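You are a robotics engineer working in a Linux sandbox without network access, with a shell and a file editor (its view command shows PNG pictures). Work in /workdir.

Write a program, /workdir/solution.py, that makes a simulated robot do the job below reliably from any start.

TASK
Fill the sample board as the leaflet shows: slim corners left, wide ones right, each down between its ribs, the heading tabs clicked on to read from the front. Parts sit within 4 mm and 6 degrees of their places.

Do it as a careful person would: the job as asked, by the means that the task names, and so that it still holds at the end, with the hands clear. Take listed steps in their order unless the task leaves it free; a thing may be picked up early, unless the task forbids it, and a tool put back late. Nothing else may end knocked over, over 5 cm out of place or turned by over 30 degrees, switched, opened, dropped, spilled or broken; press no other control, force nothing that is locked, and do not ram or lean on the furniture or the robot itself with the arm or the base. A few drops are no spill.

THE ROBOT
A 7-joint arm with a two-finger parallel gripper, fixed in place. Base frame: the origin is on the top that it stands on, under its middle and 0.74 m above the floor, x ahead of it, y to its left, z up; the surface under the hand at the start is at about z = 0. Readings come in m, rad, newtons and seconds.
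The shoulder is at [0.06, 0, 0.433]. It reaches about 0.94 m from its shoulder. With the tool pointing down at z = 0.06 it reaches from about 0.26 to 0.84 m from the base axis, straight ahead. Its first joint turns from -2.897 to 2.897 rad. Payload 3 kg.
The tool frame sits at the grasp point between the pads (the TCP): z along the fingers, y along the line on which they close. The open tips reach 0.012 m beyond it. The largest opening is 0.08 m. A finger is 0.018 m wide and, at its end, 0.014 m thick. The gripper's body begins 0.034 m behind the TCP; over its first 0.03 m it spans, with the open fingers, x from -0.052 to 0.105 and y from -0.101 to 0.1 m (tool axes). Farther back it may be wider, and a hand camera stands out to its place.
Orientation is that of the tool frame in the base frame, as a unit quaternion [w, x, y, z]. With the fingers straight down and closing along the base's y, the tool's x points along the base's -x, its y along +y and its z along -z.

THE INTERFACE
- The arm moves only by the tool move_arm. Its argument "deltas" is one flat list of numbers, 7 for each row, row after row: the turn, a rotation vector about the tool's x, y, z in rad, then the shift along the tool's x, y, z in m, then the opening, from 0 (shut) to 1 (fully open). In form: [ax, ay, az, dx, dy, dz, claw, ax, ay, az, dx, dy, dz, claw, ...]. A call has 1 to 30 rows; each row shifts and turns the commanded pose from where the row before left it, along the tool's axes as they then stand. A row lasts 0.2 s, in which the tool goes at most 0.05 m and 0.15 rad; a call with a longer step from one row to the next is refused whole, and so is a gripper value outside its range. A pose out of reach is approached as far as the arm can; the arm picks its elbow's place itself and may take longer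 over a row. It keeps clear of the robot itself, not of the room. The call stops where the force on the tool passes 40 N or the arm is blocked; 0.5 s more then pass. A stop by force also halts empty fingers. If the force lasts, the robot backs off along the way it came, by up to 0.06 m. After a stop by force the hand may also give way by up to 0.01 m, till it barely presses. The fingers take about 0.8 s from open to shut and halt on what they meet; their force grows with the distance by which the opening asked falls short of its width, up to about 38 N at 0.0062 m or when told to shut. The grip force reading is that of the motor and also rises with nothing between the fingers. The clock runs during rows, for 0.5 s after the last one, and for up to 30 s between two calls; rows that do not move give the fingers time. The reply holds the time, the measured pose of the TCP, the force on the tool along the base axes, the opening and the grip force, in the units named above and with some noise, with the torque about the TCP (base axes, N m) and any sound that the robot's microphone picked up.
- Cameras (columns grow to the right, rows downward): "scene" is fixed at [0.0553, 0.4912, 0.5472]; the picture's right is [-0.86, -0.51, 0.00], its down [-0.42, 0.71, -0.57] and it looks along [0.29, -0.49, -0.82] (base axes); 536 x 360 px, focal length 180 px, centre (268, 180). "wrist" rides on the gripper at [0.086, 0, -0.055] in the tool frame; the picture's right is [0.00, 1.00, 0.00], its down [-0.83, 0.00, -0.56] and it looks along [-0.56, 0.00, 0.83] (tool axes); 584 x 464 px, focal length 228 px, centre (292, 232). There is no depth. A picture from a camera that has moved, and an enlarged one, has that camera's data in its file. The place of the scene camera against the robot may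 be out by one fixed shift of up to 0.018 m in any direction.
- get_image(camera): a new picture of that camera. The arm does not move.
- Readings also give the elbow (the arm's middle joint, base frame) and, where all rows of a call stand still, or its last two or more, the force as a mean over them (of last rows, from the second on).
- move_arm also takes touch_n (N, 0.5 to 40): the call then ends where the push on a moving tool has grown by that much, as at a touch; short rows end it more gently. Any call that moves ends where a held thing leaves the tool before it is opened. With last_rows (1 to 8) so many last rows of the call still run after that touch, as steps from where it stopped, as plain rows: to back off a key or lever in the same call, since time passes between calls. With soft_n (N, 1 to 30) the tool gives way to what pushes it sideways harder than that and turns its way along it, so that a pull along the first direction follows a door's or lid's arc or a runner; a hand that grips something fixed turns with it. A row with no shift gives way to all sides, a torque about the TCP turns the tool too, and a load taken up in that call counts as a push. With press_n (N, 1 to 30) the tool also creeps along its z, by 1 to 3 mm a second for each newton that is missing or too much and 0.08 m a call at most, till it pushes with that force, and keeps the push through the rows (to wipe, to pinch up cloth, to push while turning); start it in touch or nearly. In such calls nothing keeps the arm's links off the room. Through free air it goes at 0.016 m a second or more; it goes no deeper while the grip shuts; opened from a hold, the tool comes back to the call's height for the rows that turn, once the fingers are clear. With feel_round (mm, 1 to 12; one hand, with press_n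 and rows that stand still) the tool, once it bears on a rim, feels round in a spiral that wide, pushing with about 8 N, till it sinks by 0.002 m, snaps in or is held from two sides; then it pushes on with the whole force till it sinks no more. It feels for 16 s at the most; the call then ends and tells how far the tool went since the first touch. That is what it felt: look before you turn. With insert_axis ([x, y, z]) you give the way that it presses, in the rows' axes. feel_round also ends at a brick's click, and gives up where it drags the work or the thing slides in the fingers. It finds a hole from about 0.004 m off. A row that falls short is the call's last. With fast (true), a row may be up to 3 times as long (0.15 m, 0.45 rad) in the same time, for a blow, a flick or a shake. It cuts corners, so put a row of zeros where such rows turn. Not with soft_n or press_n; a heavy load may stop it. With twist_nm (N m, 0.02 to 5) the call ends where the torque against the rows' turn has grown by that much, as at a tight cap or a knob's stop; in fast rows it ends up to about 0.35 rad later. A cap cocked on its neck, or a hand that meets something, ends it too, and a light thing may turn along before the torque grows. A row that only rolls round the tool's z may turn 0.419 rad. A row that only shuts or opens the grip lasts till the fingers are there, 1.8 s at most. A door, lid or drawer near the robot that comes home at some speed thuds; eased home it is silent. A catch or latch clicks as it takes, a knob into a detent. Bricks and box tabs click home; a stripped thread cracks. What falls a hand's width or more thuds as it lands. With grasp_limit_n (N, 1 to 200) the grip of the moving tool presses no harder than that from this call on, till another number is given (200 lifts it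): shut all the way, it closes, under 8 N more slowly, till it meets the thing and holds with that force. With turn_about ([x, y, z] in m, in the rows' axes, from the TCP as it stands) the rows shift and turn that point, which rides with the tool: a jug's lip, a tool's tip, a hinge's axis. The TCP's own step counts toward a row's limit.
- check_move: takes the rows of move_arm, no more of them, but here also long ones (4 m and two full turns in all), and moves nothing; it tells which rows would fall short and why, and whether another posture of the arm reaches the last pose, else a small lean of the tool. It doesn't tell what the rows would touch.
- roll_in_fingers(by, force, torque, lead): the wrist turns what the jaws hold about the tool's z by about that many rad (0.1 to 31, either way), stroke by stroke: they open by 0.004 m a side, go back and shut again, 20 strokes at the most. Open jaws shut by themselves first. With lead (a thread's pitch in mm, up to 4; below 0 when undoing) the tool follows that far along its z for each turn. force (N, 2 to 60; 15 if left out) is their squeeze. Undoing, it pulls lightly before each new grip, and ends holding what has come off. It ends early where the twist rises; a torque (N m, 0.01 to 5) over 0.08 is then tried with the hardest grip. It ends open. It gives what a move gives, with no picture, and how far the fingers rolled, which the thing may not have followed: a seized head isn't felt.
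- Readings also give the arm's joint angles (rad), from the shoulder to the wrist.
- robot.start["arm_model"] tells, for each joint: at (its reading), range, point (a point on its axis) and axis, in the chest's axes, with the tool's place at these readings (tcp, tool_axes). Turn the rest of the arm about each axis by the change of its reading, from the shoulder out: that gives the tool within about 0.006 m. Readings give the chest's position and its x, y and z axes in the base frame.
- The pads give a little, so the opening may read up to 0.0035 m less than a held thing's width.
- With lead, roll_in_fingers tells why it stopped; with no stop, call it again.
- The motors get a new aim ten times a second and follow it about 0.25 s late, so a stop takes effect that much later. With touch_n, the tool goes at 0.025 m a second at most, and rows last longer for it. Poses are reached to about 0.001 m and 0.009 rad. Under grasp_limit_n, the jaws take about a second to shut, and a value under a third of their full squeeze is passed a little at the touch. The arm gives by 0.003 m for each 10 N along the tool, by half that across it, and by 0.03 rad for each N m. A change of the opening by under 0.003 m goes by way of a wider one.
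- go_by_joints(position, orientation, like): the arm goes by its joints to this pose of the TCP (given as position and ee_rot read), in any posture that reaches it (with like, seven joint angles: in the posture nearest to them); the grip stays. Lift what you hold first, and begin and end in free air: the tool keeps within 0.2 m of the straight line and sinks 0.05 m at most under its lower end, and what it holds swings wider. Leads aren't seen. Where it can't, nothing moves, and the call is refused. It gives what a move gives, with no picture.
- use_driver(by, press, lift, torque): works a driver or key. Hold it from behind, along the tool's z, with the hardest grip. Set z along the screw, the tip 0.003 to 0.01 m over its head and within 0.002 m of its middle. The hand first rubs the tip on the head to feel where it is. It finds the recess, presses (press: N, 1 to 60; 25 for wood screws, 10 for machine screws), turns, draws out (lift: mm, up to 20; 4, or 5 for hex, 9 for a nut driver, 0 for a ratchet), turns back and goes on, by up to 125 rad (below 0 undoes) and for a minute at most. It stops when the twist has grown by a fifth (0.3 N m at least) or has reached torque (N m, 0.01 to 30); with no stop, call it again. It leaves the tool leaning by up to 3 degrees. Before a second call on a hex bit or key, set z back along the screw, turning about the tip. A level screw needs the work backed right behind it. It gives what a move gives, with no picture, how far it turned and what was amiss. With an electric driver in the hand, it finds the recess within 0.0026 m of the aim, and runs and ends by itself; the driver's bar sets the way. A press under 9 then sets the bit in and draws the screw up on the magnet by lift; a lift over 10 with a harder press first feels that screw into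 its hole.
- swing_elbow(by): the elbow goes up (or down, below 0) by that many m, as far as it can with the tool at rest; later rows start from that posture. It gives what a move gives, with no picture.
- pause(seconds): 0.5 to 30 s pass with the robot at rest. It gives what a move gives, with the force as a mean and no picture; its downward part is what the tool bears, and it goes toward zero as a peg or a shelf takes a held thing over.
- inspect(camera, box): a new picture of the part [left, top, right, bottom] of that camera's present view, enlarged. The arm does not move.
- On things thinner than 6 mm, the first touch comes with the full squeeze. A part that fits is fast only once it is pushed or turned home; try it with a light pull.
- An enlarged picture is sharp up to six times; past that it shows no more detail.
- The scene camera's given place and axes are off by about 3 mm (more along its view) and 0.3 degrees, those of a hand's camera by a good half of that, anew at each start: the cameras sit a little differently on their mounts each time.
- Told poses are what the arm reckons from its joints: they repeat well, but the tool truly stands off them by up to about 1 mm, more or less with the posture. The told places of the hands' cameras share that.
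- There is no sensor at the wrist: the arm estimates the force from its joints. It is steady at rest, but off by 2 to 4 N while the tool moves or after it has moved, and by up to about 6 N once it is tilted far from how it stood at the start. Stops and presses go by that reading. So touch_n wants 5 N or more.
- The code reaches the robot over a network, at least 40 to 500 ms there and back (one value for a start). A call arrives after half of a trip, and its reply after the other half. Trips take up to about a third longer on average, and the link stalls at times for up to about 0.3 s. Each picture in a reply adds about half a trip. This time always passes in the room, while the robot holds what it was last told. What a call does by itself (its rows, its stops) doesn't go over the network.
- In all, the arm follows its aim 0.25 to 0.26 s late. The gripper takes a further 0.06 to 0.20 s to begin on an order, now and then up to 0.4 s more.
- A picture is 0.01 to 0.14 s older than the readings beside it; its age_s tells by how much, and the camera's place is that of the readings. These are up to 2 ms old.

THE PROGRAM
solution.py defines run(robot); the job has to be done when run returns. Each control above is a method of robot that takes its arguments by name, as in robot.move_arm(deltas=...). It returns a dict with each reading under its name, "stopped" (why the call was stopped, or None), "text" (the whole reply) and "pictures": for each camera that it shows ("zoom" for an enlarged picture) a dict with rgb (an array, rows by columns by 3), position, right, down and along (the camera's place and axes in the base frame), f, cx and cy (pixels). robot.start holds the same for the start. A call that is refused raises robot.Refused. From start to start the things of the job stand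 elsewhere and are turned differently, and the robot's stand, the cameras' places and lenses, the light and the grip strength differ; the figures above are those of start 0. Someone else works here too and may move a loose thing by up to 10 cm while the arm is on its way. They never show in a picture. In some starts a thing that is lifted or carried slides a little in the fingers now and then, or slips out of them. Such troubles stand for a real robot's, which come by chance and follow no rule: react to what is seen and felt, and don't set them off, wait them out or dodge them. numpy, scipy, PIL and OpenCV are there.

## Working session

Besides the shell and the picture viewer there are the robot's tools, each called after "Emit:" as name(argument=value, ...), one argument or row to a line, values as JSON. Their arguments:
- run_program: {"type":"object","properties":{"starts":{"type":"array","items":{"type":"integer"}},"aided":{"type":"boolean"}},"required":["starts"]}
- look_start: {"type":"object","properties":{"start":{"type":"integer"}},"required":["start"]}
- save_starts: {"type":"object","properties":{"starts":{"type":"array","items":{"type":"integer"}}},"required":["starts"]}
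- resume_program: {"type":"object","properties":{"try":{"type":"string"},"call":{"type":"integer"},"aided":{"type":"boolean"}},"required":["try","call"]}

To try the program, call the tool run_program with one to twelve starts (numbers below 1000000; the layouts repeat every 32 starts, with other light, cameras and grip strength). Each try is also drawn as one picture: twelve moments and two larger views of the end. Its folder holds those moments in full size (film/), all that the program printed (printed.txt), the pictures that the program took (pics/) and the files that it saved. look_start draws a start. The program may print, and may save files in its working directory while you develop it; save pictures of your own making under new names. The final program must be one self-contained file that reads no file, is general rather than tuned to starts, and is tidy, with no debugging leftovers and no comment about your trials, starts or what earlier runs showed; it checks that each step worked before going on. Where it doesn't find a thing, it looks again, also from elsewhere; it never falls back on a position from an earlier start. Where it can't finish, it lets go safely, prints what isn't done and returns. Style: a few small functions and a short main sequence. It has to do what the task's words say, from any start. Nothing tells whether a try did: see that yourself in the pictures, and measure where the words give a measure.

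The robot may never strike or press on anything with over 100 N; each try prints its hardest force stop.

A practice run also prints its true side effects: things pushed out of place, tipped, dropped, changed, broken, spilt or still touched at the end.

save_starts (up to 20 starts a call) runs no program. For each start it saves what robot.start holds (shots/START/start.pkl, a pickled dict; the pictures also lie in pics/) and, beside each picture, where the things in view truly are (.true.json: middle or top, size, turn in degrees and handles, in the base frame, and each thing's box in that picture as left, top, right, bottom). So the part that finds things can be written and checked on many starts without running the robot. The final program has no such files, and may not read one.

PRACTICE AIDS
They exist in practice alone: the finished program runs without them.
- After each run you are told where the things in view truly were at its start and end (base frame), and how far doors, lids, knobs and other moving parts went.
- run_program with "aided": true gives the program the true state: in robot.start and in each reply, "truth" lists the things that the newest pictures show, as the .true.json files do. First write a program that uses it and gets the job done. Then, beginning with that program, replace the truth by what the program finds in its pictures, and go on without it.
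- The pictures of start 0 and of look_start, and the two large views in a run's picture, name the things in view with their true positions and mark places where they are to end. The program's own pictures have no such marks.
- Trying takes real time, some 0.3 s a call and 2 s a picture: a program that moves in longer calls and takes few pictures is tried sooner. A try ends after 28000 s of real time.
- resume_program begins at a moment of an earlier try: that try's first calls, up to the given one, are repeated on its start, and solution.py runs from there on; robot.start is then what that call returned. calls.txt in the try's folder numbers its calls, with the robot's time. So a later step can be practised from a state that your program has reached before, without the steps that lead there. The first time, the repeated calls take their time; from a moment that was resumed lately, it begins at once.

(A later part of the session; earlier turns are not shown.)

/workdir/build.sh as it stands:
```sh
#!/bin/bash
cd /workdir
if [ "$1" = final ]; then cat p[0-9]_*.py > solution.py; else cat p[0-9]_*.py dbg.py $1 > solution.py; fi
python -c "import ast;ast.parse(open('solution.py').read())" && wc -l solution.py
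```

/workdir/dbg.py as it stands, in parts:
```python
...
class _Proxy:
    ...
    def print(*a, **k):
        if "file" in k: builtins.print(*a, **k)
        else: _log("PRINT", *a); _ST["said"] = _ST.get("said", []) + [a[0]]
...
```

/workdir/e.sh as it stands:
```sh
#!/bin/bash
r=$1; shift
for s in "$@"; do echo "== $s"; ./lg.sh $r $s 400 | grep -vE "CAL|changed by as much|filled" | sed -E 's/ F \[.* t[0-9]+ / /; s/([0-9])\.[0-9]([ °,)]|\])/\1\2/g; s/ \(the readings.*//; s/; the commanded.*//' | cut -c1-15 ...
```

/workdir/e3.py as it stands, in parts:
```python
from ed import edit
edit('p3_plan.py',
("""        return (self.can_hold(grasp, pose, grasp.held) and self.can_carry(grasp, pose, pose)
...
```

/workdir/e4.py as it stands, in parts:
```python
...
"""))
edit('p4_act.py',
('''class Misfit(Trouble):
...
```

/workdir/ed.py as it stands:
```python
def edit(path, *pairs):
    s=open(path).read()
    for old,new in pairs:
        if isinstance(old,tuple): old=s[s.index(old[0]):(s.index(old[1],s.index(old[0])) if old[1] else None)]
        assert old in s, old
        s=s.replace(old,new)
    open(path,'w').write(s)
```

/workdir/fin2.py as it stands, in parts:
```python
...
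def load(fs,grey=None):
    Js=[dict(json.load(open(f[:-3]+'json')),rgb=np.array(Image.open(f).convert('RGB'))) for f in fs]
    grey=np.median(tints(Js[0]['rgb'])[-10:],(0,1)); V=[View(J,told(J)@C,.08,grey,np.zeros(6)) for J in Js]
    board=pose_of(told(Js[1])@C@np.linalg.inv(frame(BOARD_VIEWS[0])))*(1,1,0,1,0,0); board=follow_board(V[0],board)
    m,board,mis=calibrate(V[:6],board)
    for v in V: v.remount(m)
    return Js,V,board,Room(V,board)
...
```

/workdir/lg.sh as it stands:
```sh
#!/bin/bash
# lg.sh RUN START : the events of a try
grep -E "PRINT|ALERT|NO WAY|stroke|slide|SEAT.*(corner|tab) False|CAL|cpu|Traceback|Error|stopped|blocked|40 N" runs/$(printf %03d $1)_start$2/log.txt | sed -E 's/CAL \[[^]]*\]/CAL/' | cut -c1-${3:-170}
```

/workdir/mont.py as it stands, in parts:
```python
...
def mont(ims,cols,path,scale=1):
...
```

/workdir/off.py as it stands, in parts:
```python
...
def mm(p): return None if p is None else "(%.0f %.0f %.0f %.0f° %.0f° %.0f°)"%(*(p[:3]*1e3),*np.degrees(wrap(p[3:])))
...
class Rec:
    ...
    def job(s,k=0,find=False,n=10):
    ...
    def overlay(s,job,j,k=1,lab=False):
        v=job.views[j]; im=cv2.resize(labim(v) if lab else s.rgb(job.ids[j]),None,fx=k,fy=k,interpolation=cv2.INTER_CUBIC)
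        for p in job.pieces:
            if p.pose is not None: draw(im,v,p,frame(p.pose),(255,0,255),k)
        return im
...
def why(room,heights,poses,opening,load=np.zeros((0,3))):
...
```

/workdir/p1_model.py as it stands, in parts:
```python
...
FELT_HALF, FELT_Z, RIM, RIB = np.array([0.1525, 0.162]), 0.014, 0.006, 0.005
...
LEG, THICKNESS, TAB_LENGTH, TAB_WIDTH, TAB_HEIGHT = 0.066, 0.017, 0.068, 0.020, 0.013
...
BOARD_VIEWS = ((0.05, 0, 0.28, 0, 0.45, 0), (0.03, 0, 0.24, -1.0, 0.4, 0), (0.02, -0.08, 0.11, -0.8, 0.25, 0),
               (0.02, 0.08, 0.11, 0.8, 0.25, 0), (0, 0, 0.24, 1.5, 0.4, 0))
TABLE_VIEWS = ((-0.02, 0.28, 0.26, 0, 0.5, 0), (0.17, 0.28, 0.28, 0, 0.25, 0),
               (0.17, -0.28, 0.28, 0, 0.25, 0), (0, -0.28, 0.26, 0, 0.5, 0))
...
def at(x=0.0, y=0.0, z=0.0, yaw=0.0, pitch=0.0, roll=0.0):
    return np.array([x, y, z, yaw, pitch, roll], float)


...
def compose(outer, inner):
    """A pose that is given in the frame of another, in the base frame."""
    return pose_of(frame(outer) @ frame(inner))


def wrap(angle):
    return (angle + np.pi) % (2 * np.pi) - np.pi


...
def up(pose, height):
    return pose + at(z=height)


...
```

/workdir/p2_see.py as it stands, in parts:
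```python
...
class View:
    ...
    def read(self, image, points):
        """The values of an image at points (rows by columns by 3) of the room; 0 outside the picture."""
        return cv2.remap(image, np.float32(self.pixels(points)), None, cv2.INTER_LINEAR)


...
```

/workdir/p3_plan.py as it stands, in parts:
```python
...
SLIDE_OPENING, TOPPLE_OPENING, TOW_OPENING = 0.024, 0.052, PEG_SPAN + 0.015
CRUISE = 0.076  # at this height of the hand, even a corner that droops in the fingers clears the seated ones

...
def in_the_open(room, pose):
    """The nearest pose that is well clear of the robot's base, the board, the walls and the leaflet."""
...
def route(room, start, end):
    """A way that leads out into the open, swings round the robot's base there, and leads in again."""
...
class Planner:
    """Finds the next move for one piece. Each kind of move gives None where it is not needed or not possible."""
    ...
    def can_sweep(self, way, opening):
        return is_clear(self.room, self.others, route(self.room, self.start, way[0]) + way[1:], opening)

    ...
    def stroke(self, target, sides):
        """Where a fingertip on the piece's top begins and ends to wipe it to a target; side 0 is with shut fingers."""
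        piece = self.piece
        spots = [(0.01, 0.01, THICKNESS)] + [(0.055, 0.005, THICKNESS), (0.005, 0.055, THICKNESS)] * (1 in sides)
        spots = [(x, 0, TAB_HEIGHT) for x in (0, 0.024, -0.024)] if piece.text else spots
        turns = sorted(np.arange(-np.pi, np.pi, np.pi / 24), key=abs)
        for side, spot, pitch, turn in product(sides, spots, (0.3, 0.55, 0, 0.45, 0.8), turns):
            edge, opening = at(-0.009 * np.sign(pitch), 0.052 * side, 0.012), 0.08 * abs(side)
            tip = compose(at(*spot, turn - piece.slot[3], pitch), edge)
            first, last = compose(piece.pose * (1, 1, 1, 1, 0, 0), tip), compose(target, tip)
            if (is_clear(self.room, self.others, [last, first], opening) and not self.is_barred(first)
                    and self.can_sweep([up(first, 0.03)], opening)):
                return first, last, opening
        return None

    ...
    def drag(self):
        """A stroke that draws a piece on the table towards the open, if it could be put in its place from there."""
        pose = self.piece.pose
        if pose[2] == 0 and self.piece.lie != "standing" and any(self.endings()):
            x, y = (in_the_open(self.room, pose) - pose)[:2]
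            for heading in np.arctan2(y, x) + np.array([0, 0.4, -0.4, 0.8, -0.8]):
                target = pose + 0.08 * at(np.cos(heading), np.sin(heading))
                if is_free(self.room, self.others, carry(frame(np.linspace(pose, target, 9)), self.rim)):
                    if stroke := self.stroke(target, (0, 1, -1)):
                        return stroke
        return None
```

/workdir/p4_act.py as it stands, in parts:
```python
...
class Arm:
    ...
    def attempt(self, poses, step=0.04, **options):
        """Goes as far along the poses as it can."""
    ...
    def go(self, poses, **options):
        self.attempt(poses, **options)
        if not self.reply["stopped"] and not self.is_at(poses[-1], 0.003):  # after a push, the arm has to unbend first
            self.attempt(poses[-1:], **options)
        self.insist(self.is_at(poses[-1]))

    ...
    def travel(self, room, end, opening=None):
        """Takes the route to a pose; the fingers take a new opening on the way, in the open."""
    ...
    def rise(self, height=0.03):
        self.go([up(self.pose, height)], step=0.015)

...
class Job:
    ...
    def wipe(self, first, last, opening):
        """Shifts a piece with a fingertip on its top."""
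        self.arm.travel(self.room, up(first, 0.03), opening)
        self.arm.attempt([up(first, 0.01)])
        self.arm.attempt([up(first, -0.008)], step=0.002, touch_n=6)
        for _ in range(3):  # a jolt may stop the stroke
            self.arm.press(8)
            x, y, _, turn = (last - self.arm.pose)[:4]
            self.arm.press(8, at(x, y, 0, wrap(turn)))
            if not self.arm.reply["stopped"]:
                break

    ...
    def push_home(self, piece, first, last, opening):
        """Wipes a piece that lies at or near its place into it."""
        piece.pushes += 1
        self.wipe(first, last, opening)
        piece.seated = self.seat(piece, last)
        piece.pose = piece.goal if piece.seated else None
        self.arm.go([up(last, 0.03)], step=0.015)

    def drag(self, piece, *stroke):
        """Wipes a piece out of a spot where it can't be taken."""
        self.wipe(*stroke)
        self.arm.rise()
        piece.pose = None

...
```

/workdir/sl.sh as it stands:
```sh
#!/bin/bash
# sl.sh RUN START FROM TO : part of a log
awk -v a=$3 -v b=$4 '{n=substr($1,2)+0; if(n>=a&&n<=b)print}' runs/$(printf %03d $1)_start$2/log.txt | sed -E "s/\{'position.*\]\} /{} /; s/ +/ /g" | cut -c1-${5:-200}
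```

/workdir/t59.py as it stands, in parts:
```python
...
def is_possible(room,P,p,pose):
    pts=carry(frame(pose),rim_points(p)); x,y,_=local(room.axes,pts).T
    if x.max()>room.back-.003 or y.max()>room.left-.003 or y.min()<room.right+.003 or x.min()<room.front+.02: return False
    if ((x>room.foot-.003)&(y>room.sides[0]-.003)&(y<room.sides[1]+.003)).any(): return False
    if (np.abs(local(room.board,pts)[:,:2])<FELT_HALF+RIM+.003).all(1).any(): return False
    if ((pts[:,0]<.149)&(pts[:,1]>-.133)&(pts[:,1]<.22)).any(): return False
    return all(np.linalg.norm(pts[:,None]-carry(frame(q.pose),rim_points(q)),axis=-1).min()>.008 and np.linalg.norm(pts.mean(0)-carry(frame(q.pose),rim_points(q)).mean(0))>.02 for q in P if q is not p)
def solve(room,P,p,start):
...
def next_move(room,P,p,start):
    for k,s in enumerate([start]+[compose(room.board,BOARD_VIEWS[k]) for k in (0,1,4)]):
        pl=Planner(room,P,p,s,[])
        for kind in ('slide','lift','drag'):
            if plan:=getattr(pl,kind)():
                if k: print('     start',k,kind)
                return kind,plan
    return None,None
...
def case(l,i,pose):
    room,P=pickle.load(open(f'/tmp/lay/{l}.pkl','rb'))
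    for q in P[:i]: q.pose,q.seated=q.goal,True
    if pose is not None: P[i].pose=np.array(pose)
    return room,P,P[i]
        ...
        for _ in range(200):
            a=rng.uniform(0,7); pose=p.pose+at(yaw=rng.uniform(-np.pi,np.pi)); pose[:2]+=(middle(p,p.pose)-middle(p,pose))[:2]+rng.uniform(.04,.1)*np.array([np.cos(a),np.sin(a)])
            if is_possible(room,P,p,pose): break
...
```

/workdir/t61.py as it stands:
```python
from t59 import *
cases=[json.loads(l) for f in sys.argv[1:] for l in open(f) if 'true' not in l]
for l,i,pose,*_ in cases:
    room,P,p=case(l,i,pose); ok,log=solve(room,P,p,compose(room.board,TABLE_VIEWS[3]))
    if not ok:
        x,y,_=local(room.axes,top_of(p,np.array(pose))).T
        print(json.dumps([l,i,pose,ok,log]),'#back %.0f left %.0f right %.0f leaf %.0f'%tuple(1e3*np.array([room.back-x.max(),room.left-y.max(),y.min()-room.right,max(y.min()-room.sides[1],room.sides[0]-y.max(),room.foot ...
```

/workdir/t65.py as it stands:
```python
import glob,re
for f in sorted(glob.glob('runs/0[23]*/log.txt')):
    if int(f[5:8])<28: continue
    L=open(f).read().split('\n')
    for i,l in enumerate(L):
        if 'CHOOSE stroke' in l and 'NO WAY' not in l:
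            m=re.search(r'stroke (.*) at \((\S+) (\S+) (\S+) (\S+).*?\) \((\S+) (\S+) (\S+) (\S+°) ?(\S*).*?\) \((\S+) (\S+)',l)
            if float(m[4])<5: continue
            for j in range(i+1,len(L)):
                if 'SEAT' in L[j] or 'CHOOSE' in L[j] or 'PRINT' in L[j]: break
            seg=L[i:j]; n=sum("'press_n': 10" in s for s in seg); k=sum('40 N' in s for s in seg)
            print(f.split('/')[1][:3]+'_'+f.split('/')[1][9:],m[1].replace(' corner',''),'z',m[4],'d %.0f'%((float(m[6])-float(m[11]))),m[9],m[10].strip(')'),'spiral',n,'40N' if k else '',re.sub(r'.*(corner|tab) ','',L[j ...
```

```bash
cd /workdir && ./e.sh 39 106 91 94 84 93; python t65.py | grep ^039
```

```text
== 106
[258] PRINT Trying again: the medium black corner is not where it was.
[303] CHOOSE medium black corner up at (166 -118 0 139°) NO WAY
[303] CHOOSE stroke medium black corner at (166 -118 0 139°) NO WAY
[303] CHOOSE stroke medium black corner at (166 -118 0 139°) NO WAY
[303] CHOOSE stroke medium black corner at (166 -118 0 139°) NO WAY
[303] CHOOSE stroke medium black corner at (166 -118 0 139°) NO WAY
[303] CHOOSE stroke medium black corner at (166 -118 0 139°) NO WAY
[303] CHOOSE medium black corner up at (166 -118 0 139°) NO WAY
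[303] CHOOSE stroke medium black corner at (166 -118 0 139°) NO WAY
[303] CHOOSE stroke medium black corner at (166 -118 0 139°) NO WAY
[303] CHOOSE stroke medium black corner at (166 -118 0 139°) NO WAY
[303] CHOOSE stroke medium black corner at (166 -118 0 139°) NO WAY
[303] CHOOSE stroke medium black corner at (166 -118 0 139°) NO WAY
[303] CHOOSE medium black corner up at (166 -118 0 139°) NO WAY
[303] CHOOSE stroke medium black corner at (166 -118 0 139°) NO WAY
[303] CHOOSE stroke medium black corner at (166 -118 0 139°) NO WAY
[303] CHOOSE stroke medium black corner at (166 -118 0 139°) NO WAY
[303] CHOOSE stroke medium black corner at (166 -118 0 139°) NO WAY
[303] CHOOSE stroke medium black corner at (166 -118 0 139°) NO WAY
[303] CHOOSE medium black corner up at (166 -118 0 139°) NO WAY
[303] CHOOSE stroke medium black corner at (166 -118 0 139°) NO WAY
[303] CHOOSE stroke medium black corner at (166 -118 0 139°) NO WAY
[303] CHOOSE stroke medium black corner at (166 -118 0 139°) NO WAY
[303] CHOOSE stroke medium black corner at (166 -118 0 139°) NO WAY
== 91
[146] SEAT slim gold corner False (0 0 2 -0°) False
[155] PRINT Trying again: the slim gold corner does not go into its place.
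[341] SEAT slim black corner False (1 0 4 -0°) False
[350] PRINT Trying again: the slim black corner does not go into its place.
[605] CHOOSE slide wide red corner at (215 174 19 134°) (224 174 35 -0° 32° 0°) (182 175 35 -0° 32° 0°)
[614] CHOOSE stroke wide red corner at (181 175 14 134°) (165 175 45 -0° 32° 0°) (165 175 45 -0° 32° 0°) 0.0
[916] cpu 104.441434832 MB 343
== 94
[160]   go_by_joints 0  [410, 5, 76] w0 the held thing left the tool stopped: the held thing left the tool
[160] PRINT Trying again: the held thing left the tool.
[239] PRINT Trying again: the medium red corner has slid in the fingers.
[296]   move_arm 3  [375, -4, 63] w0 stopped in row 3: the held thing left the tool 
[296] PRINT Trying again: stopped in row 3: the held thing left the tool.
[514] CHOOSE slide wide red corner at (235 130 19 133°) (244 129 35 -1° 32° 0°) (195 131 35 -1° 32° 0°)
[523] CHOOSE stroke wide red corner at (194 131 14 133°) (178 132 45 -1° 32° 0°) (178 132 45 -1° 32° 0°) 0.0
[592]   move_arm 3  [526, -36, 60] w0 stopped in row 3: the held thing left the tool 
[592] PRINT Trying again: stopped in row 3: the held thing left the tool.
[651]   go_by_joints 0  [483, -37, 69] w0 the held thing left the tool stopped: the held thing left the tool
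[651] PRINT Trying again: the held thing left the tool.
[751]   go_by_joints 0  [409, 22, 75] w0 the held thing left the tool stopped: the held thing left the tool
[751] PRINT Trying again: the held thing left the tool.
[980] cpu 146.26911123300002 MB 396
== 84
[298] CHOOSE slide wide red corner at (256 25 19 136°) (265 26 35 1° 32° 0°) (237 25 35 1° 32° 0°)
[309] CHOOSE stroke wide red corner at (236 25 14 136°) (220 26 45 -36° 32° -0°) (220 26 45 -36° 32° -0°) 0.0
[462] ALERT the wrist leant on something, up to 8 N heard: snap
[537] cpu 60.249190166999995 MB 315
== 93
[91] PRINT Trying again: the slim brown corner is not where it was.
[248] CHOOSE slide medium red corner at (260 122 19 136°) (267 123 34 1° 17° 0°) (239 122 34 1° 17° 0°)
[257] CHOOSE stroke medium red corner at (240 122 14 136°) (220 122 45 1° 17° 0°) (220 122 45 1° 17° 0°) 0.0
[645] cpu 83.77572011 MB 330
039_106 wide red z 14.0 d 0 4.3° 32° spiral 0  True (-0.2 0.1 -0.0 -0.0°) False
039_84 wide red z 14.0 d 0 -36.3° 32° spiral 0  True (0.9 0.0 -0.0 -0.2°) False
039_91 wide red z 14.0 d 0 -0.4° 32° spiral 0  True (0.0 -0.0 -0.0 -0.0°) False
039_93 medium red z 14.0 d 0 1.0° 17° spiral 0  True (-0.0 0.2 0.4 -0.4°) False
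039_94 wide red z 14.0 d 0 -1.8° 32° spiral 0  True (0.2 0.1 0.2 -0.1°) False
```

```bash
cd /workdir && cat > t67.py <<'E'
from t59 import *
from collections import Counter
R=Rec(39,106); job=R.job(1); room,P=job.room,job.pieces; p=P[9]; pickle.dump((room,P),open('/tmp/s106.pkl','wb'))
print(mm(p.pose),room.right,mm(room.axes))
pl=Planner(room,P,p,compose(room.board,BOARD_VIEWS[0]),[])
for spot in ((.01,.01),(.004,.004),(.055,.005),(.005,.055)):
  for side in (0,1,-1):
    for pitch in (.3,.55,.8,1.0):
        c=Counter()
        for turn in np.arange(-np.pi,np.pi,np.pi/24):
            edge,opening=at(-0.009*np.sign(pitch),0.052*side,0.012),0.08*abs(side)
            first=compose(p.pose,compose(at(*spot,THICKNESS,turn-p.slot[3],pitch),edge))
            w=why(room,pl.others,[first,first],opening); w=w.split(' ')[0]+('P' if 'plate' in w else '')+(w.split(' ')[1] if w.startswith('joint') else '')
            if not w.startswith(('hand','fing')): c[w+'@%.0f'%np.degrees(wrap(first[3]))]+=1
        if c: print(spot,side,pitch,' '.join(c))
ims=[R.overlay(job,j) for j in (9,0)]; mont(ims,2,'v/a.png')
E
python t67.py
```

```text
(166 -118 0 140° 0° 0°) -0.2249125207149759 (0 0 0 0° 0° 0°)
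(0.01, 0.01) 0 1.0 ok@12
(0.01, 0.01) 1 1.0 ok@-18
(0.004, 0.004) 0 1.0 ok@12
(0.004, 0.004) 1 1.0 ok@-18 ok@-10
```

View /workdir/v/a.png

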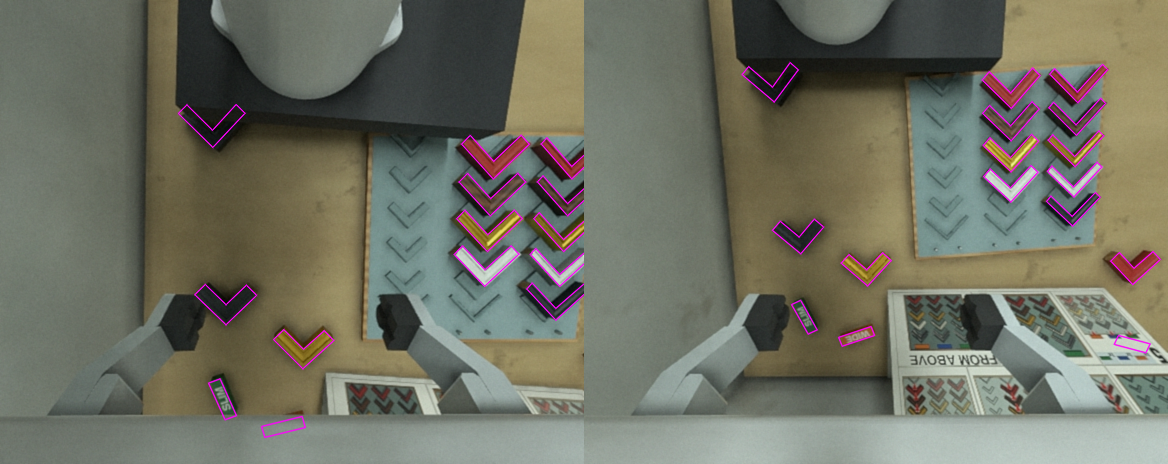

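```bash
cd /workdir && cat > /tmp/e.py <<'E'
from ed import edit
edit('p3_plan.py',('(0.3, 0.55, 0, 0.45, 0.8), turns)','(0.3, 0.55, 0, 0.45, 0.8, 1.0), turns)'))
edit('t59.py',("((pts[:,0]<.149)&","((pts[:,0]<.06)&"),("rng.uniform(-np.pi,np.pi)","rng.uniform(-.4,.4)"),("for k in (0,1,4)","for k in (0,1)"),("                if k: print('     start',k,kind)\n",""),("rng.uniform(.04,.1)","rng.uniform(.05,.1)"))
E
python - <<'E'
import sys; sys.path.insert(0,'/workdir'); exec(open('/tmp/e.py').read())
E
cat > t68.py <<'E'
from t59 import *
room,P=pickle.load(open('/tmp/s106.pkl','rb')); p=P[9]
k,plan=next_move(room,P,p,compose(room.board,TABLE_VIEWS[3])); print(k,plan and (mm(plan[0]),mm(plan[1]),plan[2]))
print(solve(room,P,p,compose(room.board,TABLE_VIEWS[3])))
E
python t68.py
export OMP_NUM_THREADS=1 OPENBLAS_NUM_THREADS=1; (timeout 520 python t59.py 3 2000 > /tmp/mc1.txt 2>&1 &) ; timeout 520 python t59.py 4 2000 > /tmp/mc2.txt 2>&1; cat /tmp/mc1.txt /tmp/mc2.txt | wc -l; cat /tmp/mc1.txt /tmp/mc2.txt | grep -v true
```

```text
None None
(False, [None])
1193
[2, 16, [0.7146, 0.6093, 0.0, -1.5846, 0.0, 0.0], false, [null], 15.5]
[24, 16, [0.6756, 0.551, 0.0, -1.7819, 0.0, 0.0], false, [null], 10.1]
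[13, 4, [0.1686, -0.0653, 0.0, 2.2209, 0.0, 0.0], false, [null], 9.5]
[7, 9, [0.1687, 0.1852, 0.0, 2.6293, 0.0, 0.0], false, [null], 9.1]
[21, 16, [0.678, 0.6322, 0.0, -1.7813, 0.0, 0.0], false, [null], 16.5]
[1, 9, [0.1312, -0.0559, 0.0, 2.1535, 0.0, 0.0], false, [null], 18.4]
[10, 16, [0.6732, 0.5921, 0.0, -1.7439, 0.0, 0.0], false, [null], 14.5]
[23, 15, [0.7192, -0.1143, 0.0, -1.4119, 0.0, 0.0], false, [null], 18.2]
[30, 17, [0.6946, -0.0286, 0.0, -0.8352, 0.0, 0.0], false, [null], 8.6]
[4, 16, [0.6841, 0.6192, 0.0, 1.6715, 0.0, 0.0], false, [null], 22.5]
[7, 9, [0.1549, 0.1547, 0.0, 2.0134, 0.0, 0.0], false, [null], 13.3]
[21, 9, [0.1649, 0.0397, 0.0, 2.8002, 0.0, 0.0], false, [null], 17.0]
[4, 16, [0.7173, 0.5676, 0.0, 1.7185, 0.0, 0.0], false, [null], 15.4]
[2, 16, [0.725, 0.565, 0.0, -1.7092, 0.0, 0.0], false, [null], 9.7]
[23, 4, [0.1392, -0.0442, 0.0, 2.3835, 0.0, 0.0], false, [null], 15.7]
[27, 4, [0.1783, 0.017, 0.0, 2.0722, 0.0, 0.0], false, [null], 11.3]
[1, 9, [0.155, -0.0173, 0.0, 2.2688, 0.0, 0.0], false, [null], 14.4]
[6, 16, [0.7161, 0.4406, 0.0, -1.631, 0.0, 0.0], false, [null], 16.8]
[7, 16, [0.6793, 0.6665, 0.0, -1.101, 0.0, 0.0], false, [null], 25.5]
[7, 11, [0.6289, 0.7402, 0.0, 2.8413, 0.0, 0.0], false, [null], 38.8]
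[27, 4, [0.1724, 0.0301, 0.0, 2.4157, 0.0, 0.0], false, [null], 15.8]
```

```bash
cd /workdir && cat > t68.py <<'E'
from t59 import *
from collections import Counter
def dig(room,P,p,pitches=(.8,.9,1.0,1.1)):
    pl=Planner(room,P,p,compose(room.board,BOARD_VIEWS[0]),[]); x,y=(in_the_open(room,p.pose)-p.pose)[:2]; c=Counter()
    for spot in ([(.01,.01,THICKNESS),(.004,.004,THICKNESS)] if not p.text else [(x,0,TAB_HEIGHT) for x in (0,.024,-.024)]):
      for side in (0,1,-1):
        for pitch in pitches:
            for turn in np.arange(-np.pi,np.pi,np.pi/24):
                edge,opening=at(-0.009*np.sign(pitch),0.052*side,0.012),0.08*abs(side)
                first=compose(p.pose,compose(at(*spot,turn-p.slot[3],pitch),edge))
                if why(room,pl.others,[first,first],opening)!='ok': continue
                ws=[why(room,pl.others,[first+.08*at(np.cos(h),np.sin(h)),first],opening) for h in np.arctan2(y,x)+np.array([0,.4,-.4,.8,-.8])]
                print('  ',spot[0],side,pitch,mm(first),[w[:7] for w in ws],why(room,pl.others,route(room,pl.start,up(first,.03)),opening))
if __name__=='__main__':
    room,P=pickle.load(open('/tmp/s106.pkl','rb')); dig(room,P,P[9])
    for l,i,pose in ([13, 4, [0.1686, -0.0653, 0.0, 2.2209, 0.0, 0.0]],[7, 9, [0.1687, 0.1852, 0.0, 2.6293, 0.0, 0.0]],[27, 4, [0.1783, 0.017, 0.0, 2.0722, 0.0, 0.0]]):
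        print(l); room,P,p=case(l,i,pose); dig(room,P,p,(1.,))
E
python t68.py | cut -c1-190 | head -50
```

```text
   0.01 0 1.0 (157 -118 31 12° 57° 0°) ['ok', 'ok', 'ok', 'ok', 'hand0 3'] hand0 35/36 plate
   0.01 0 1.1 (159 -118 30 12° 63° 0°) ['ok', 'ok', 'ok', 'ok', 'hand0 3'] hand0 35/36 plate
   0.01 1 1.0 (173 -72 31 -18° 57° 0°) ['ok', 'ok', 'ok', 'ok', 'hand0 1'] fing2 34/35 plate
   0.01 1 1.1 (174 -72 30 -18° 63° 0°) ['ok', 'ok', 'ok', 'ok', 'hand0 2'] fing2 34/35 plate
   0.01 1 1.1 (168 -69 30 -10° 63° -0°) ['ok', 'ok', 'ok', 'ok', 'hand0 0'] fing2 34/35 plate
   0.01 1 1.1 (161 -68 30 -3° 63° 0°) ['ok', 'ok', 'ok', 'ok', 'ok'] fing2 35/36 plate
   0.004 0 0.9 (164 -118 32 12° 52° 0°) ['ok', 'ok', 'ok', 'ok', 'hand0 4'] hand0 34/35 plate
   0.004 0 1.0 (166 -118 31 12° 57° 0°) ['ok', 'ok', 'ok', 'ok', 'hand0 3'] ok
   0.004 0 1.1 (167 -117 30 12° 63° 0°) ['ok', 'ok', 'ok', 'ok', 'hand0 3'] ok
   0.004 1 0.9 (180 -70 32 -18° 52° 0°) ['ok', 'ok', 'ok', 'ok', 'hand0 1'] ok
   0.004 1 1.0 (181 -71 31 -18° 57° 0°) ['ok', 'ok', 'ok', 'ok', 'hand0 2'] ok
   0.004 1 1.0 (175 -69 31 -10° 57° -0°) ['ok', 'ok', 'ok', 'ok', 'hand0 0'] ok
   0.004 1 1.1 (183 -71 30 -18° 63° 0°) ['ok', 'ok', 'ok', 'ok', 'hand0 2'] ok
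   0.004 1 1.1 (176 -69 30 -10° 63° -0°) ['ok', 'ok', 'ok', 'ok', 'hand0 0'] ok
   0.004 1 1.1 (170 -67 30 -3° 63° 0°) ['ok', 'ok', 'ok', 'ok', 'ok'] ok
   0.004 1 1.1 (163 -66 30 5° 63° 0°) ['ok', 'ok', 'ok', 'ok', 'ok'] fing0 34/35 plate
13
   0.01 -1 1.0 (173 -112 31 15° 57° 0°) ['fing2 2', 'fing2 2', 'fing2 2', 'fing2 2', 'hand0 0'] ok
   0.01 -1 1.0 (179 -110 31 22° 57° 0°) ['fing2 3', 'fing2 3', 'fing2 2', 'fing2 3', 'fing2 3'] hand0 34/35 plate
   0.004 0 1.0 (168 -67 31 -23° 57° 0°) ['ok', 'ok', 'fing2 1', 'ok', 'hand1 4'] ok
   0.004 0 1.0 (168 -66 31 -15° 57° 0°) ['ok', 'ok', 'fing2 1', 'ok', 'hand1 2'] ok
   0.004 1 1.0 (194 -22 31 -30° 57° -0°) ['ok', 'hand1 0', 'ok', 'ok', 'fing2 1'] ok
   0.004 1 1.0 (188 -19 31 -23° 57° 0°) ['hand1 0', 'ok', 'ok', 'ok', 'fing2 1'] ok
   0.004 -1 1.0 (175 -115 31 7° 57° 0°) ['fing2 2', 'fing2 2', 'fing0 2', 'fing2 2', 'hand1 4'] ok
   0.004 -1 1.0 (181 -113 31 15° 57° 0°) ['fing2 3', 'fing2 2', 'fing2 3', 'fing2 2', 'fing0 1'] ok
   0.004 -1 1.0 (188 -111 31 22° 57° 0°) ['fing2 4', 'fing2 3', 'fing2 4', 'fing2 3', 'fing2 4'] ok
   0.004 -1 1.0 (193 -107 31 30° 57° 0°) ['fing2 4', 'fing2 4', 'fing2 4', 'fing2 3', 'fing2 3'] hand0 33/34 plate
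7
   0.01 -1 1.0 (154 129 31 -7° 57° 0°) ['hand1 3', 'hand1 3', 'hand1 2', 'hand0 3', 'ok'] fing2 24/25 plate
   0.01 -1 1.0 (161 129 31 1° 57° -0°) ['hand1 4', 'hand1 3', 'hand1 3', 'hand1 3', 'hand1 1'] ok
   0.01 -1 1.0 (168 131 31 8° 57° 0°) ['hand1 4', 'hand1 3', 'hand1 3', 'hand1 3', 'hand1 4'] ok
   0.004 -1 1.0 (162 131 31 -7° 57° 0°) ['hand1 3', 'hand1 3', 'hand1 2', 'hand1 3', 'hand1 0'] fing2 24/25 plate
   0.004 -1 1.0 (169 132 31 1° 57° -0°) ['hand1 4', 'hand1 3', 'hand1 3', 'hand1 3', 'hand1 2'] ok
   0.004 -1 1.0 (176 133 31 8° 57° 0°) ['hand1 4', 'hand1 3', 'hand1 3', 'hand1 3', 'hand1 4'] ok
27
   0.01 1 1.0 (196 63 31 -31° 57° 0°) ['hand1 2', 'hand1 2', 'hand1 2', 'hand1 0', 'hand1 2'] ok
   0.01 1 1.0 (190 66 31 -24° 57° 0°) ['hand1 3', 'hand1 3', 'hand1 2', 'hand1 0', 'hand1 2'] ok
   0.01 1 1.0 (184 69 31 -16° 57° 0°) ['hand1 3', 'hand1 2', 'hand1 2', 'hand1 1', 'hand1 1'] ok
   0.01 1 1.0 (178 72 31 -9° 57° 0°) ['hand1 2', 'hand1 1', 'hand1 2', 'hand1 2', 'hand1 1'] ok
   0.01 1 1.0 (171 73 31 -1° 57° 0°) ['hand1 1', 'hand1 2', 'hand1 2', 'hand1 3', 'hand1 0'] ok
   0.01 -1 1.0 (188 -26 31 21° 57° 0°) ['fing2 4', 'hand1 2', 'fing2 4', 'hand1 0', 'fing2 4'] ok
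   0.01 -1 1.0 (194 -22 31 29° 57° 0°) ['hand1 3', 'hand1 1', 'fing2 4', 'hand1 1', 'fing2 4'] ok
   0.01 -1 1.0 (200 -18 31 36° 57° -0°) ['hand1 2', 'hand1 2', 'hand1 3', 'hand1 2', 'hand1 3'] hand2 21/33 [0.647 0.077 0.195] h=0.206
   0.004 1 1.0 (210 56 31 -39° 57° -0°) ['hand1 2', 'hand1 2', 'hand1 3', 'hand1 2', 'hand1 3'] ok
   0.004 1 1.0 (204 60 31 -31° 57° 0°) ['hand1 2', 'hand1 2', 'hand1 2', 'hand1 2', 'hand1 3'] ok
   0.004 1 1.0 (199 64 31 -24° 57° 0°) ['hand1 3', 'hand1 3', 'hand1 2', 'hand1 2', 'hand1 2'] hand2 14/25 [0.641 0.08  0.195] h=0.198
   0.004 1 1.0 (192 67 31 -16° 57° 0°) ['hand1 3', 'hand1 3', 'hand1 3', 'hand1 1', 'hand1 2'] hand2 14/26 [0.642 0.126 0.195] h=0.200
   0.004 1 1.0 (186 69 31 -9° 57° 0°) ['hand1 2', 'hand1 2', 'hand1 2', 'hand1 2', 'hand1 1'] hand2 13/25 [0.639 0.172 0.195] h=0.196
   0.004 1 1.0 (179 70 31 -1° 57° 0°) ['hand1 1', 'hand1 1', 'hand1 2', 'hand1 3', 'hand1 1'] ok
   0.004 1 1.0 (172 71 31 6° 57° 0°) ['hand1 1', 'hand1 2', 'hand1 2', 'hand1 3', 'hand1 1'] ok
```

```bash
cd /workdir && cat > /tmp/e.py <<'E'
from ed import edit
edit('p3_plan.py',('''        spots = [(0.01, 0.01, THICKNESS)] + [(0.055, 0.005, THICKNESS), (0.005, 0.055, THICKNESS)] * (1 in sides)
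        spots = [(x, 0, TAB_HEIGHT) for x in (0, 0.024, -0.024)] if piece.text else spots
''','''        spots = [(x, y, THICKNESS) for x, y in ((0.01, 0.01), (0.005, 0.005), (0.055, 0.005), (0.005, 0.055))]
        spots = [(x, 0, TAB_HEIGHT) for x in (0, 0.024, -0.024)] if piece.text else spots
'''),
('self.can_sweep([up(first, 0.03)], opening)','self.can_sweep([up(first, SKIM)], opening)'),
('''CRUISE = 0.076 ''','''SKIM = 0.018    # a fingertip comes in and leaves this high over a piece, which may lie under the robot's plate
CRUISE = 0.076 '''),
('''            for heading in np.arctan2(y, x) + np.array([0, 0.4, -0.4, 0.8, -0.8]):
                target = pose + 0.08 * at(np.cos(heading), np.sin(heading))''','''            for length, heading in product((0.08, 0.04), np.arctan2(y, x) + np.array([0, 0.4, -0.4, 0.8, -0.8])):
                target = pose + length * at(np.cos(heading), np.sin(heading))'''))
edit('p4_act.py',('''        self.arm.travel(self.room, up(first, 0.03), opening)
        self.arm.attempt([up(first, 0.01)])
''','''        self.arm.travel(self.room, up(first, SKIM), opening)
'''),('''        self.arm.go([up(last, 0.03)], step=0.015)

    def drag''','''        self.arm.go([up(last, SKIM + RIB)], step=0.015)

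    def drag'''),('''        self.wipe(*stroke)
        self.arm.rise()''','''        self.wipe(*stroke)
        self.arm.rise(SKIM)'''))
E
python - <<'E'
import sys; sys.path.insert(0,'/workdir'); exec(open('/tmp/e.py').read())
E
echo '[10, 9, [0.166,-0.118,0,2.44,0,0], false]' >> /tmp/mc1.txt
export OMP_NUM_THREADS=1 OPENBLAS_NUM_THREADS=1; (timeout 570 python t61.py /tmp/mc1.txt > /tmp/r1.txt; echo done >> /tmp/r1.txt) & time timeout 570 python t61.py /tmp/mc2.txt > /tmp/r2.txt; wait; cat /tmp/r1.txt /tmp/r2.txt
```

```text
[2, 16, [0.7146, 0.6093, 0.0, -1.5846, 0.0, 0.0], false, [null]] #back 21 left 153 right 802 leaf 80
[24, 16, [0.6756, 0.551, 0.0, -1.7819, 0.0, 0.0], false, [null]] #back 50 left 211 right 739 leaf 23
[21, 16, [0.678, 0.6322, 0.0, -1.7813, 0.0, 0.0], false, [null]] #back 51 left 125 right 827 leaf 75
[1, 9, [0.1312, -0.0559, 0.0, 2.1535, 0.0, 0.0], false, [null]] #back 619 left 747 right 183 leaf 424
[10, 16, [0.6732, 0.5921, 0.0, -1.7439, 0.0, 0.0], false, [null]] #back 7 left 169 right 784 leaf 65
[23, 15, [0.7192, -0.1143, 0.0, -1.4119, 0.0, 0.0], false, [null]] #back 13 left 827 right 126 leaf 104
[30, 17, [0.6946, -0.0286, 0.0, -0.8352, 0.0, 0.0], false, [null]] #back 25 left 742 right 217 leaf 4
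[4, 16, [0.6841, 0.6192, 0.0, 1.6715, 0.0, 0.0], false, [null]] #back 48 left 92 right 858 leaf 142
[7, 9, [0.1549, 0.1547, 0.0, 2.0134, 0.0, 0.0], false, [null]] #back 591 left 631 right 302 leaf 396
done
[4, 16, [0.7173, 0.5676, 0.0, 1.7185, 0.0, 0.0], false, [null]] #back 14 left 144 right 806 leaf 90
[2, 16, [0.725, 0.565, 0.0, -1.7092, 0.0, 0.0], false, [null]] #back 7 left 196 right 757 leaf 35
[23, 4, [0.1392, -0.0442, 0.0, 2.3835, 0.0, 0.0], false, [null]] #back 608 left 745 right 184 leaf 414
[1, 9, [0.155, -0.0173, 0.0, 2.2688, 0.0, 0.0], false, [null]] #back 595 left 713 right 215 leaf 400
[6, 16, [0.7161, 0.4406, 0.0, -1.631, 0.0, 0.0], false, [null]] #back 16 left 169 right 785 leaf 62
[7, 16, [0.6793, 0.6665, 0.0, -1.101, 0.0, 0.0], false, [null]] #back 41 left 145 right 806 leaf 87
[7, 11, [0.6289, 0.7402, 0.0, 2.8413, 0.0, 0.0], false, [null]] #back 115 left 87 right 852 leaf 132
real	4m34.856s
user	4m32.651s
sys	0m0.198s
```

```bash
cd /workdir && sed -i 's/(0.3, 0.55, 0, 0.45, 0.8, 1.0), turns)/(0.3, 0.55, 0, 0.45, 0.8, 1.0, -0.4), turns)/' p3_plan.py && grep -h -E "^\[[0-9]+, 1[1567]," /tmp/r1.txt | sed 's/#.*//' > /tmp/a1.txt; grep -h -E "^\[[0-9]+, 1[1567]," /tmp/r2.txt | sed 's/#.*//' > /tmp/a2.txt; export OMP_NUM_THREADS=1 OPENBLAS_NUM_THREADS=1; (timeout 570 python t61.py /tmp/a1.txt > /tmp/r3.txt) & timeout 570 python t61.py /tmp/a2.txt > /tmp/r4.txt; wait; cat /tmp/r3.txt /tmp/r4.txt; cat > t69.py <<'E'
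from t68 import *
for l,i,pose in ([21, 16, [0.678, 0.6322, 0.0, -1.7813, 0.0, 0.0]],[24, 16, [0.6756, 0.551, 0.0, -1.7819, 0.0, 0.0]],[23, 15, [0.7192, -0.1143, 0.0, -1.4119, 0.0, 0.0]]):
    print(l); room,P,p=case(l,i,pose); dig(room,P,p,(-.4,0,.3,.55,.8))
E
python t69.py | cut -c1-170 | awk 'length($0)<4{n=0} n++<7'
```

```text
[2, 16, [0.7146, 0.6093, 0.0, -1.5846, 0.0, 0.0], false, [null]] #back 21 left 153 right 802 leaf 80
[24, 16, [0.6756, 0.551, 0.0, -1.7819, 0.0, 0.0], false, [null]] #back 50 left 211 right 739 leaf 23
[21, 16, [0.678, 0.6322, 0.0, -1.7813, 0.0, 0.0], false, [null]] #back 51 left 125 right 827 leaf 75
[10, 16, [0.6732, 0.5921, 0.0, -1.7439, 0.0, 0.0], false, [null]] #back 7 left 169 right 784 leaf 65
[23, 15, [0.7192, -0.1143, 0.0, -1.4119, 0.0, 0.0], false, [null]] #back 13 left 827 right 126 leaf 104
[30, 17, [0.6946, -0.0286, 0.0, -0.8352, 0.0, 0.0], false, [null]] #back 25 left 742 right 217 leaf 4
[4, 16, [0.6841, 0.6192, 0.0, 1.6715, 0.0, 0.0], false, [null]] #back 48 left 92 right 858 leaf 142
[4, 16, [0.7173, 0.5676, 0.0, 1.7185, 0.0, 0.0], false, [null]] #back 14 left 144 right 806 leaf 90
[2, 16, [0.725, 0.565, 0.0, -1.7092, 0.0, 0.0], false, [null]] #back 7 left 196 right 757 leaf 35
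[6, 16, [0.7161, 0.4406, 0.0, -1.631, 0.0, 0.0], false, [null]] #back 16 left 169 right 785 leaf 62
[7, 16, [0.6793, 0.6665, 0.0, -1.101, 0.0, 0.0], false, [null]] #back 41 left 145 right 806 leaf 87
[7, 11, [0.6289, 0.7402, 0.0, 2.8413, 0.0, 0.0], false, [null]] #back 115 left 87 right 852 leaf 132
21
24
23
   -0.024 1 0.8 (683 -131 28 144° 46° 0°) ['joint 6', 'joint 6', 'hand0 3', 'joint 6', 'hand0 4'] joint 6 [ 0.6   1.25 -0.74  2.09 -0.   -0.53 -2.04] at (664 -130 59 144°
```

```bash
cd /workdir && sed -i 's/0.8, 1.0, -0.4), turns)/0.8, 1.0), turns)/' p3_plan.py && ./build.sh && ./sl.sh 39 91 96 156 160 | grep -v go_by | sed -E 's/ q4 .* t[0-9]+//; s/\{.press_n.: 10\}//' | awk 'NR<14 || NR%4==0 || /SEAT|CHOOSE|refit|held/' | head -32; echo;  ./sl.sh 39 91 290 342 160 | grep -v go_by | sed -E 's/ q4 .* t[0-9]+//; s/\{.press_n.: 10\}//' | awk 'NR<14 || NR%6==0 || /SEAT|CHOOSE|refit|held/' | head -26
```

```text
1387 solution.py
[98] refit slim gold corner pic 17 score 0.95 moved (-0.2 -0.8 0.0 -1.4°) err (1.3 -0.8 0.0 0.5°) true-goal None
[99] move_arm 2 {'touch_n': 8} [317.7, -91.7, 17.8] w79.2 F [1.0, -0.0, 2.0] 
[100] move_arm 1 [317.7, -91.7, 18.0] w65.3 F [1.0, -0.0, 1.0] 
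[101] move_arm 3 [317.8, -92.4, 59.5] w66.0 F [2.0, 1.0, -0.0] 
[108] held slim gold corner pic 18 score 0.48 moved (-3.0 0.0 0.0 0.0°) err (-1.9 -1.6 5.1 -0.4° -7° -0°) true-goal (-0.5 -0.3 23.0 0.4° 7° 0°)
[109] move_arm 1 {'touch_n': 8} [257.2, 410.5, 43.1] w65.3 F [1.0, -0.0, 2.0] 
[110] move_arm 8 {'touch_n': 8} [256.9, 411.0, 38.3] w65.3 F [1.0, -0.0, 2.0] stopped in row 6: the force on the tool changed by as much as 
[111] move_arm 4  [256.5, 410.9, 37.6] w65.3 F [-1.0, -3.0, 9.0] 
[112] move_arm 4  [257.3, 410.8, 34.8] w65.3 F [-3.0, -1.0, 9.0] 
[113] move_arm 4  [257.3, 410.9, 34.7] w65.3 F [-3.0, -5.0, 10.0] 
[114] move_arm 4  [257.0, 411.2, 34.8] w65.3 F [2.0, -5.0, 9.0] 
[115] move_arm 4  [256.7, 411.6, 34.7] w65.3 F [1.0, -3.0, 11.0] 
[116] move_arm 4  [256.3, 411.4, 34.7] w65.3 F [1.0, 0.0, 10.0] 
[119] move_arm 4  [257.5, 411.1, 34.6] w65.3 F [-6.0, -7.0, 11.0] 
[123] move_arm 4  [256.3, 411.9, 34.8] w65.3 F [3.0, -5.0, 10.0] 
[127] move_arm 4  [256.5, 410.1, 34.6] w65.3 F [-1.0, 4.0, 9.0] 
[131] move_arm 4  [257.7, 411.2, 34.6] w65.3 F [-10.0, -6.0, 12.0] 
[135] move_arm 4  [256.8, 412.3, 34.6] w65.3 F [1.0, -9.0, 10.0] 
[139] move_arm 4  [255.5, 410.9, 34.5] w65.3 F [6.0, 2.0, 9.0] 
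[143] move_arm 4  [256.7, 409.8, 34.5] w65.3 F [-7.0, 8.0, 10.0] 
[146] SEAT slim gold corner False (0.9 0.2 2.6 -0.2°) False
[155] PRINT Trying again: the slim gold corner does not go into its place.

[293] refit slim black corner pic 35 score 0.96 moved (-0.8 0.0 0.0 -0.6°) err (2.0 0.2 0.0 0.1°) true-goal None
[294] move_arm 2 {'touch_n': 8} [208.9, 46.2, 21.1] w79.2 F [3.0, -1.0, 2.0] 
[295] move_arm 1 [209.3, 46.4, 20.9] w65.0 F [2.0, -1.0, 1.0] 
[296] move_arm 3 [209.7, 44.8, 62.8] w65.0 F [4.0, 0.0, -0.0] 
[303] held slim black corner pic 36 score 0.35 moved (-3.5 0.0 0.0 0.0°) err (-1.6 -2.9 12.7 -1.5° -19° 0°) true-goal (-0.3 1.3 18.0 1.4° 19° 0°)
[304] move_arm 1 {'touch_n': 8} [361.5, 412.1, 46.3] w64.8 F [5.0, 1.0, 2.0] 
[305] move_arm 8 {'touch_n': 8} [362.9, 413.1, 39.2] w64.8 F [6.0, 2.0, 1.0] stopped in row 8: the force on the tool changed by as much as
[306] move_arm 4  [362.9, 413.5, 38.9] w64.8 F [6.0, -0.0, 10.0] 
[307] move_arm 4  [363.0, 413.4, 38.9] w64.8 F [2.0, 1.0, 10.0] 
[308] move_arm 4  [363.1, 413.5, 38.9] w64.8 F [4.0, -1.0, 8.0] 
[309] move_arm 4  [362.7, 413.9, 38.9] w64.8 F [6.0, -1.0, 10.0] 
[310] move_arm 4  [362.6, 413.9, 38.9] w64.8 F [8.0, 1.0, 9.0] 
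[311] move_arm 4  [362.5, 413.8, 38.9] w64.8 F [6.0, 2.0, 10.0] 
[316] move_arm 4  [363.5, 414.8, 38.9] w64.8 F [6.0, -4.0, 11.0] 
[322] move_arm 4  [362.4, 414.0, 38.9] w64.8 F [5.0, 9.0, 9.0] 
[328] move_arm 4  [363.8, 415.0, 38.8] w64.8 F [5.0, -7.0, 7.0] 
[334] move_arm 4  [361.9, 414.2, 39.0] w64.8 F [12.0, 5.0, 10.0] 
[340] move_arm 4  [363.5, 413.1, 38.7] w64.8 F [-4.0, 5.0, 10.0] 
[341] SEAT slim black corner False (1.8 0.6 4.0 -0.2°) False
```

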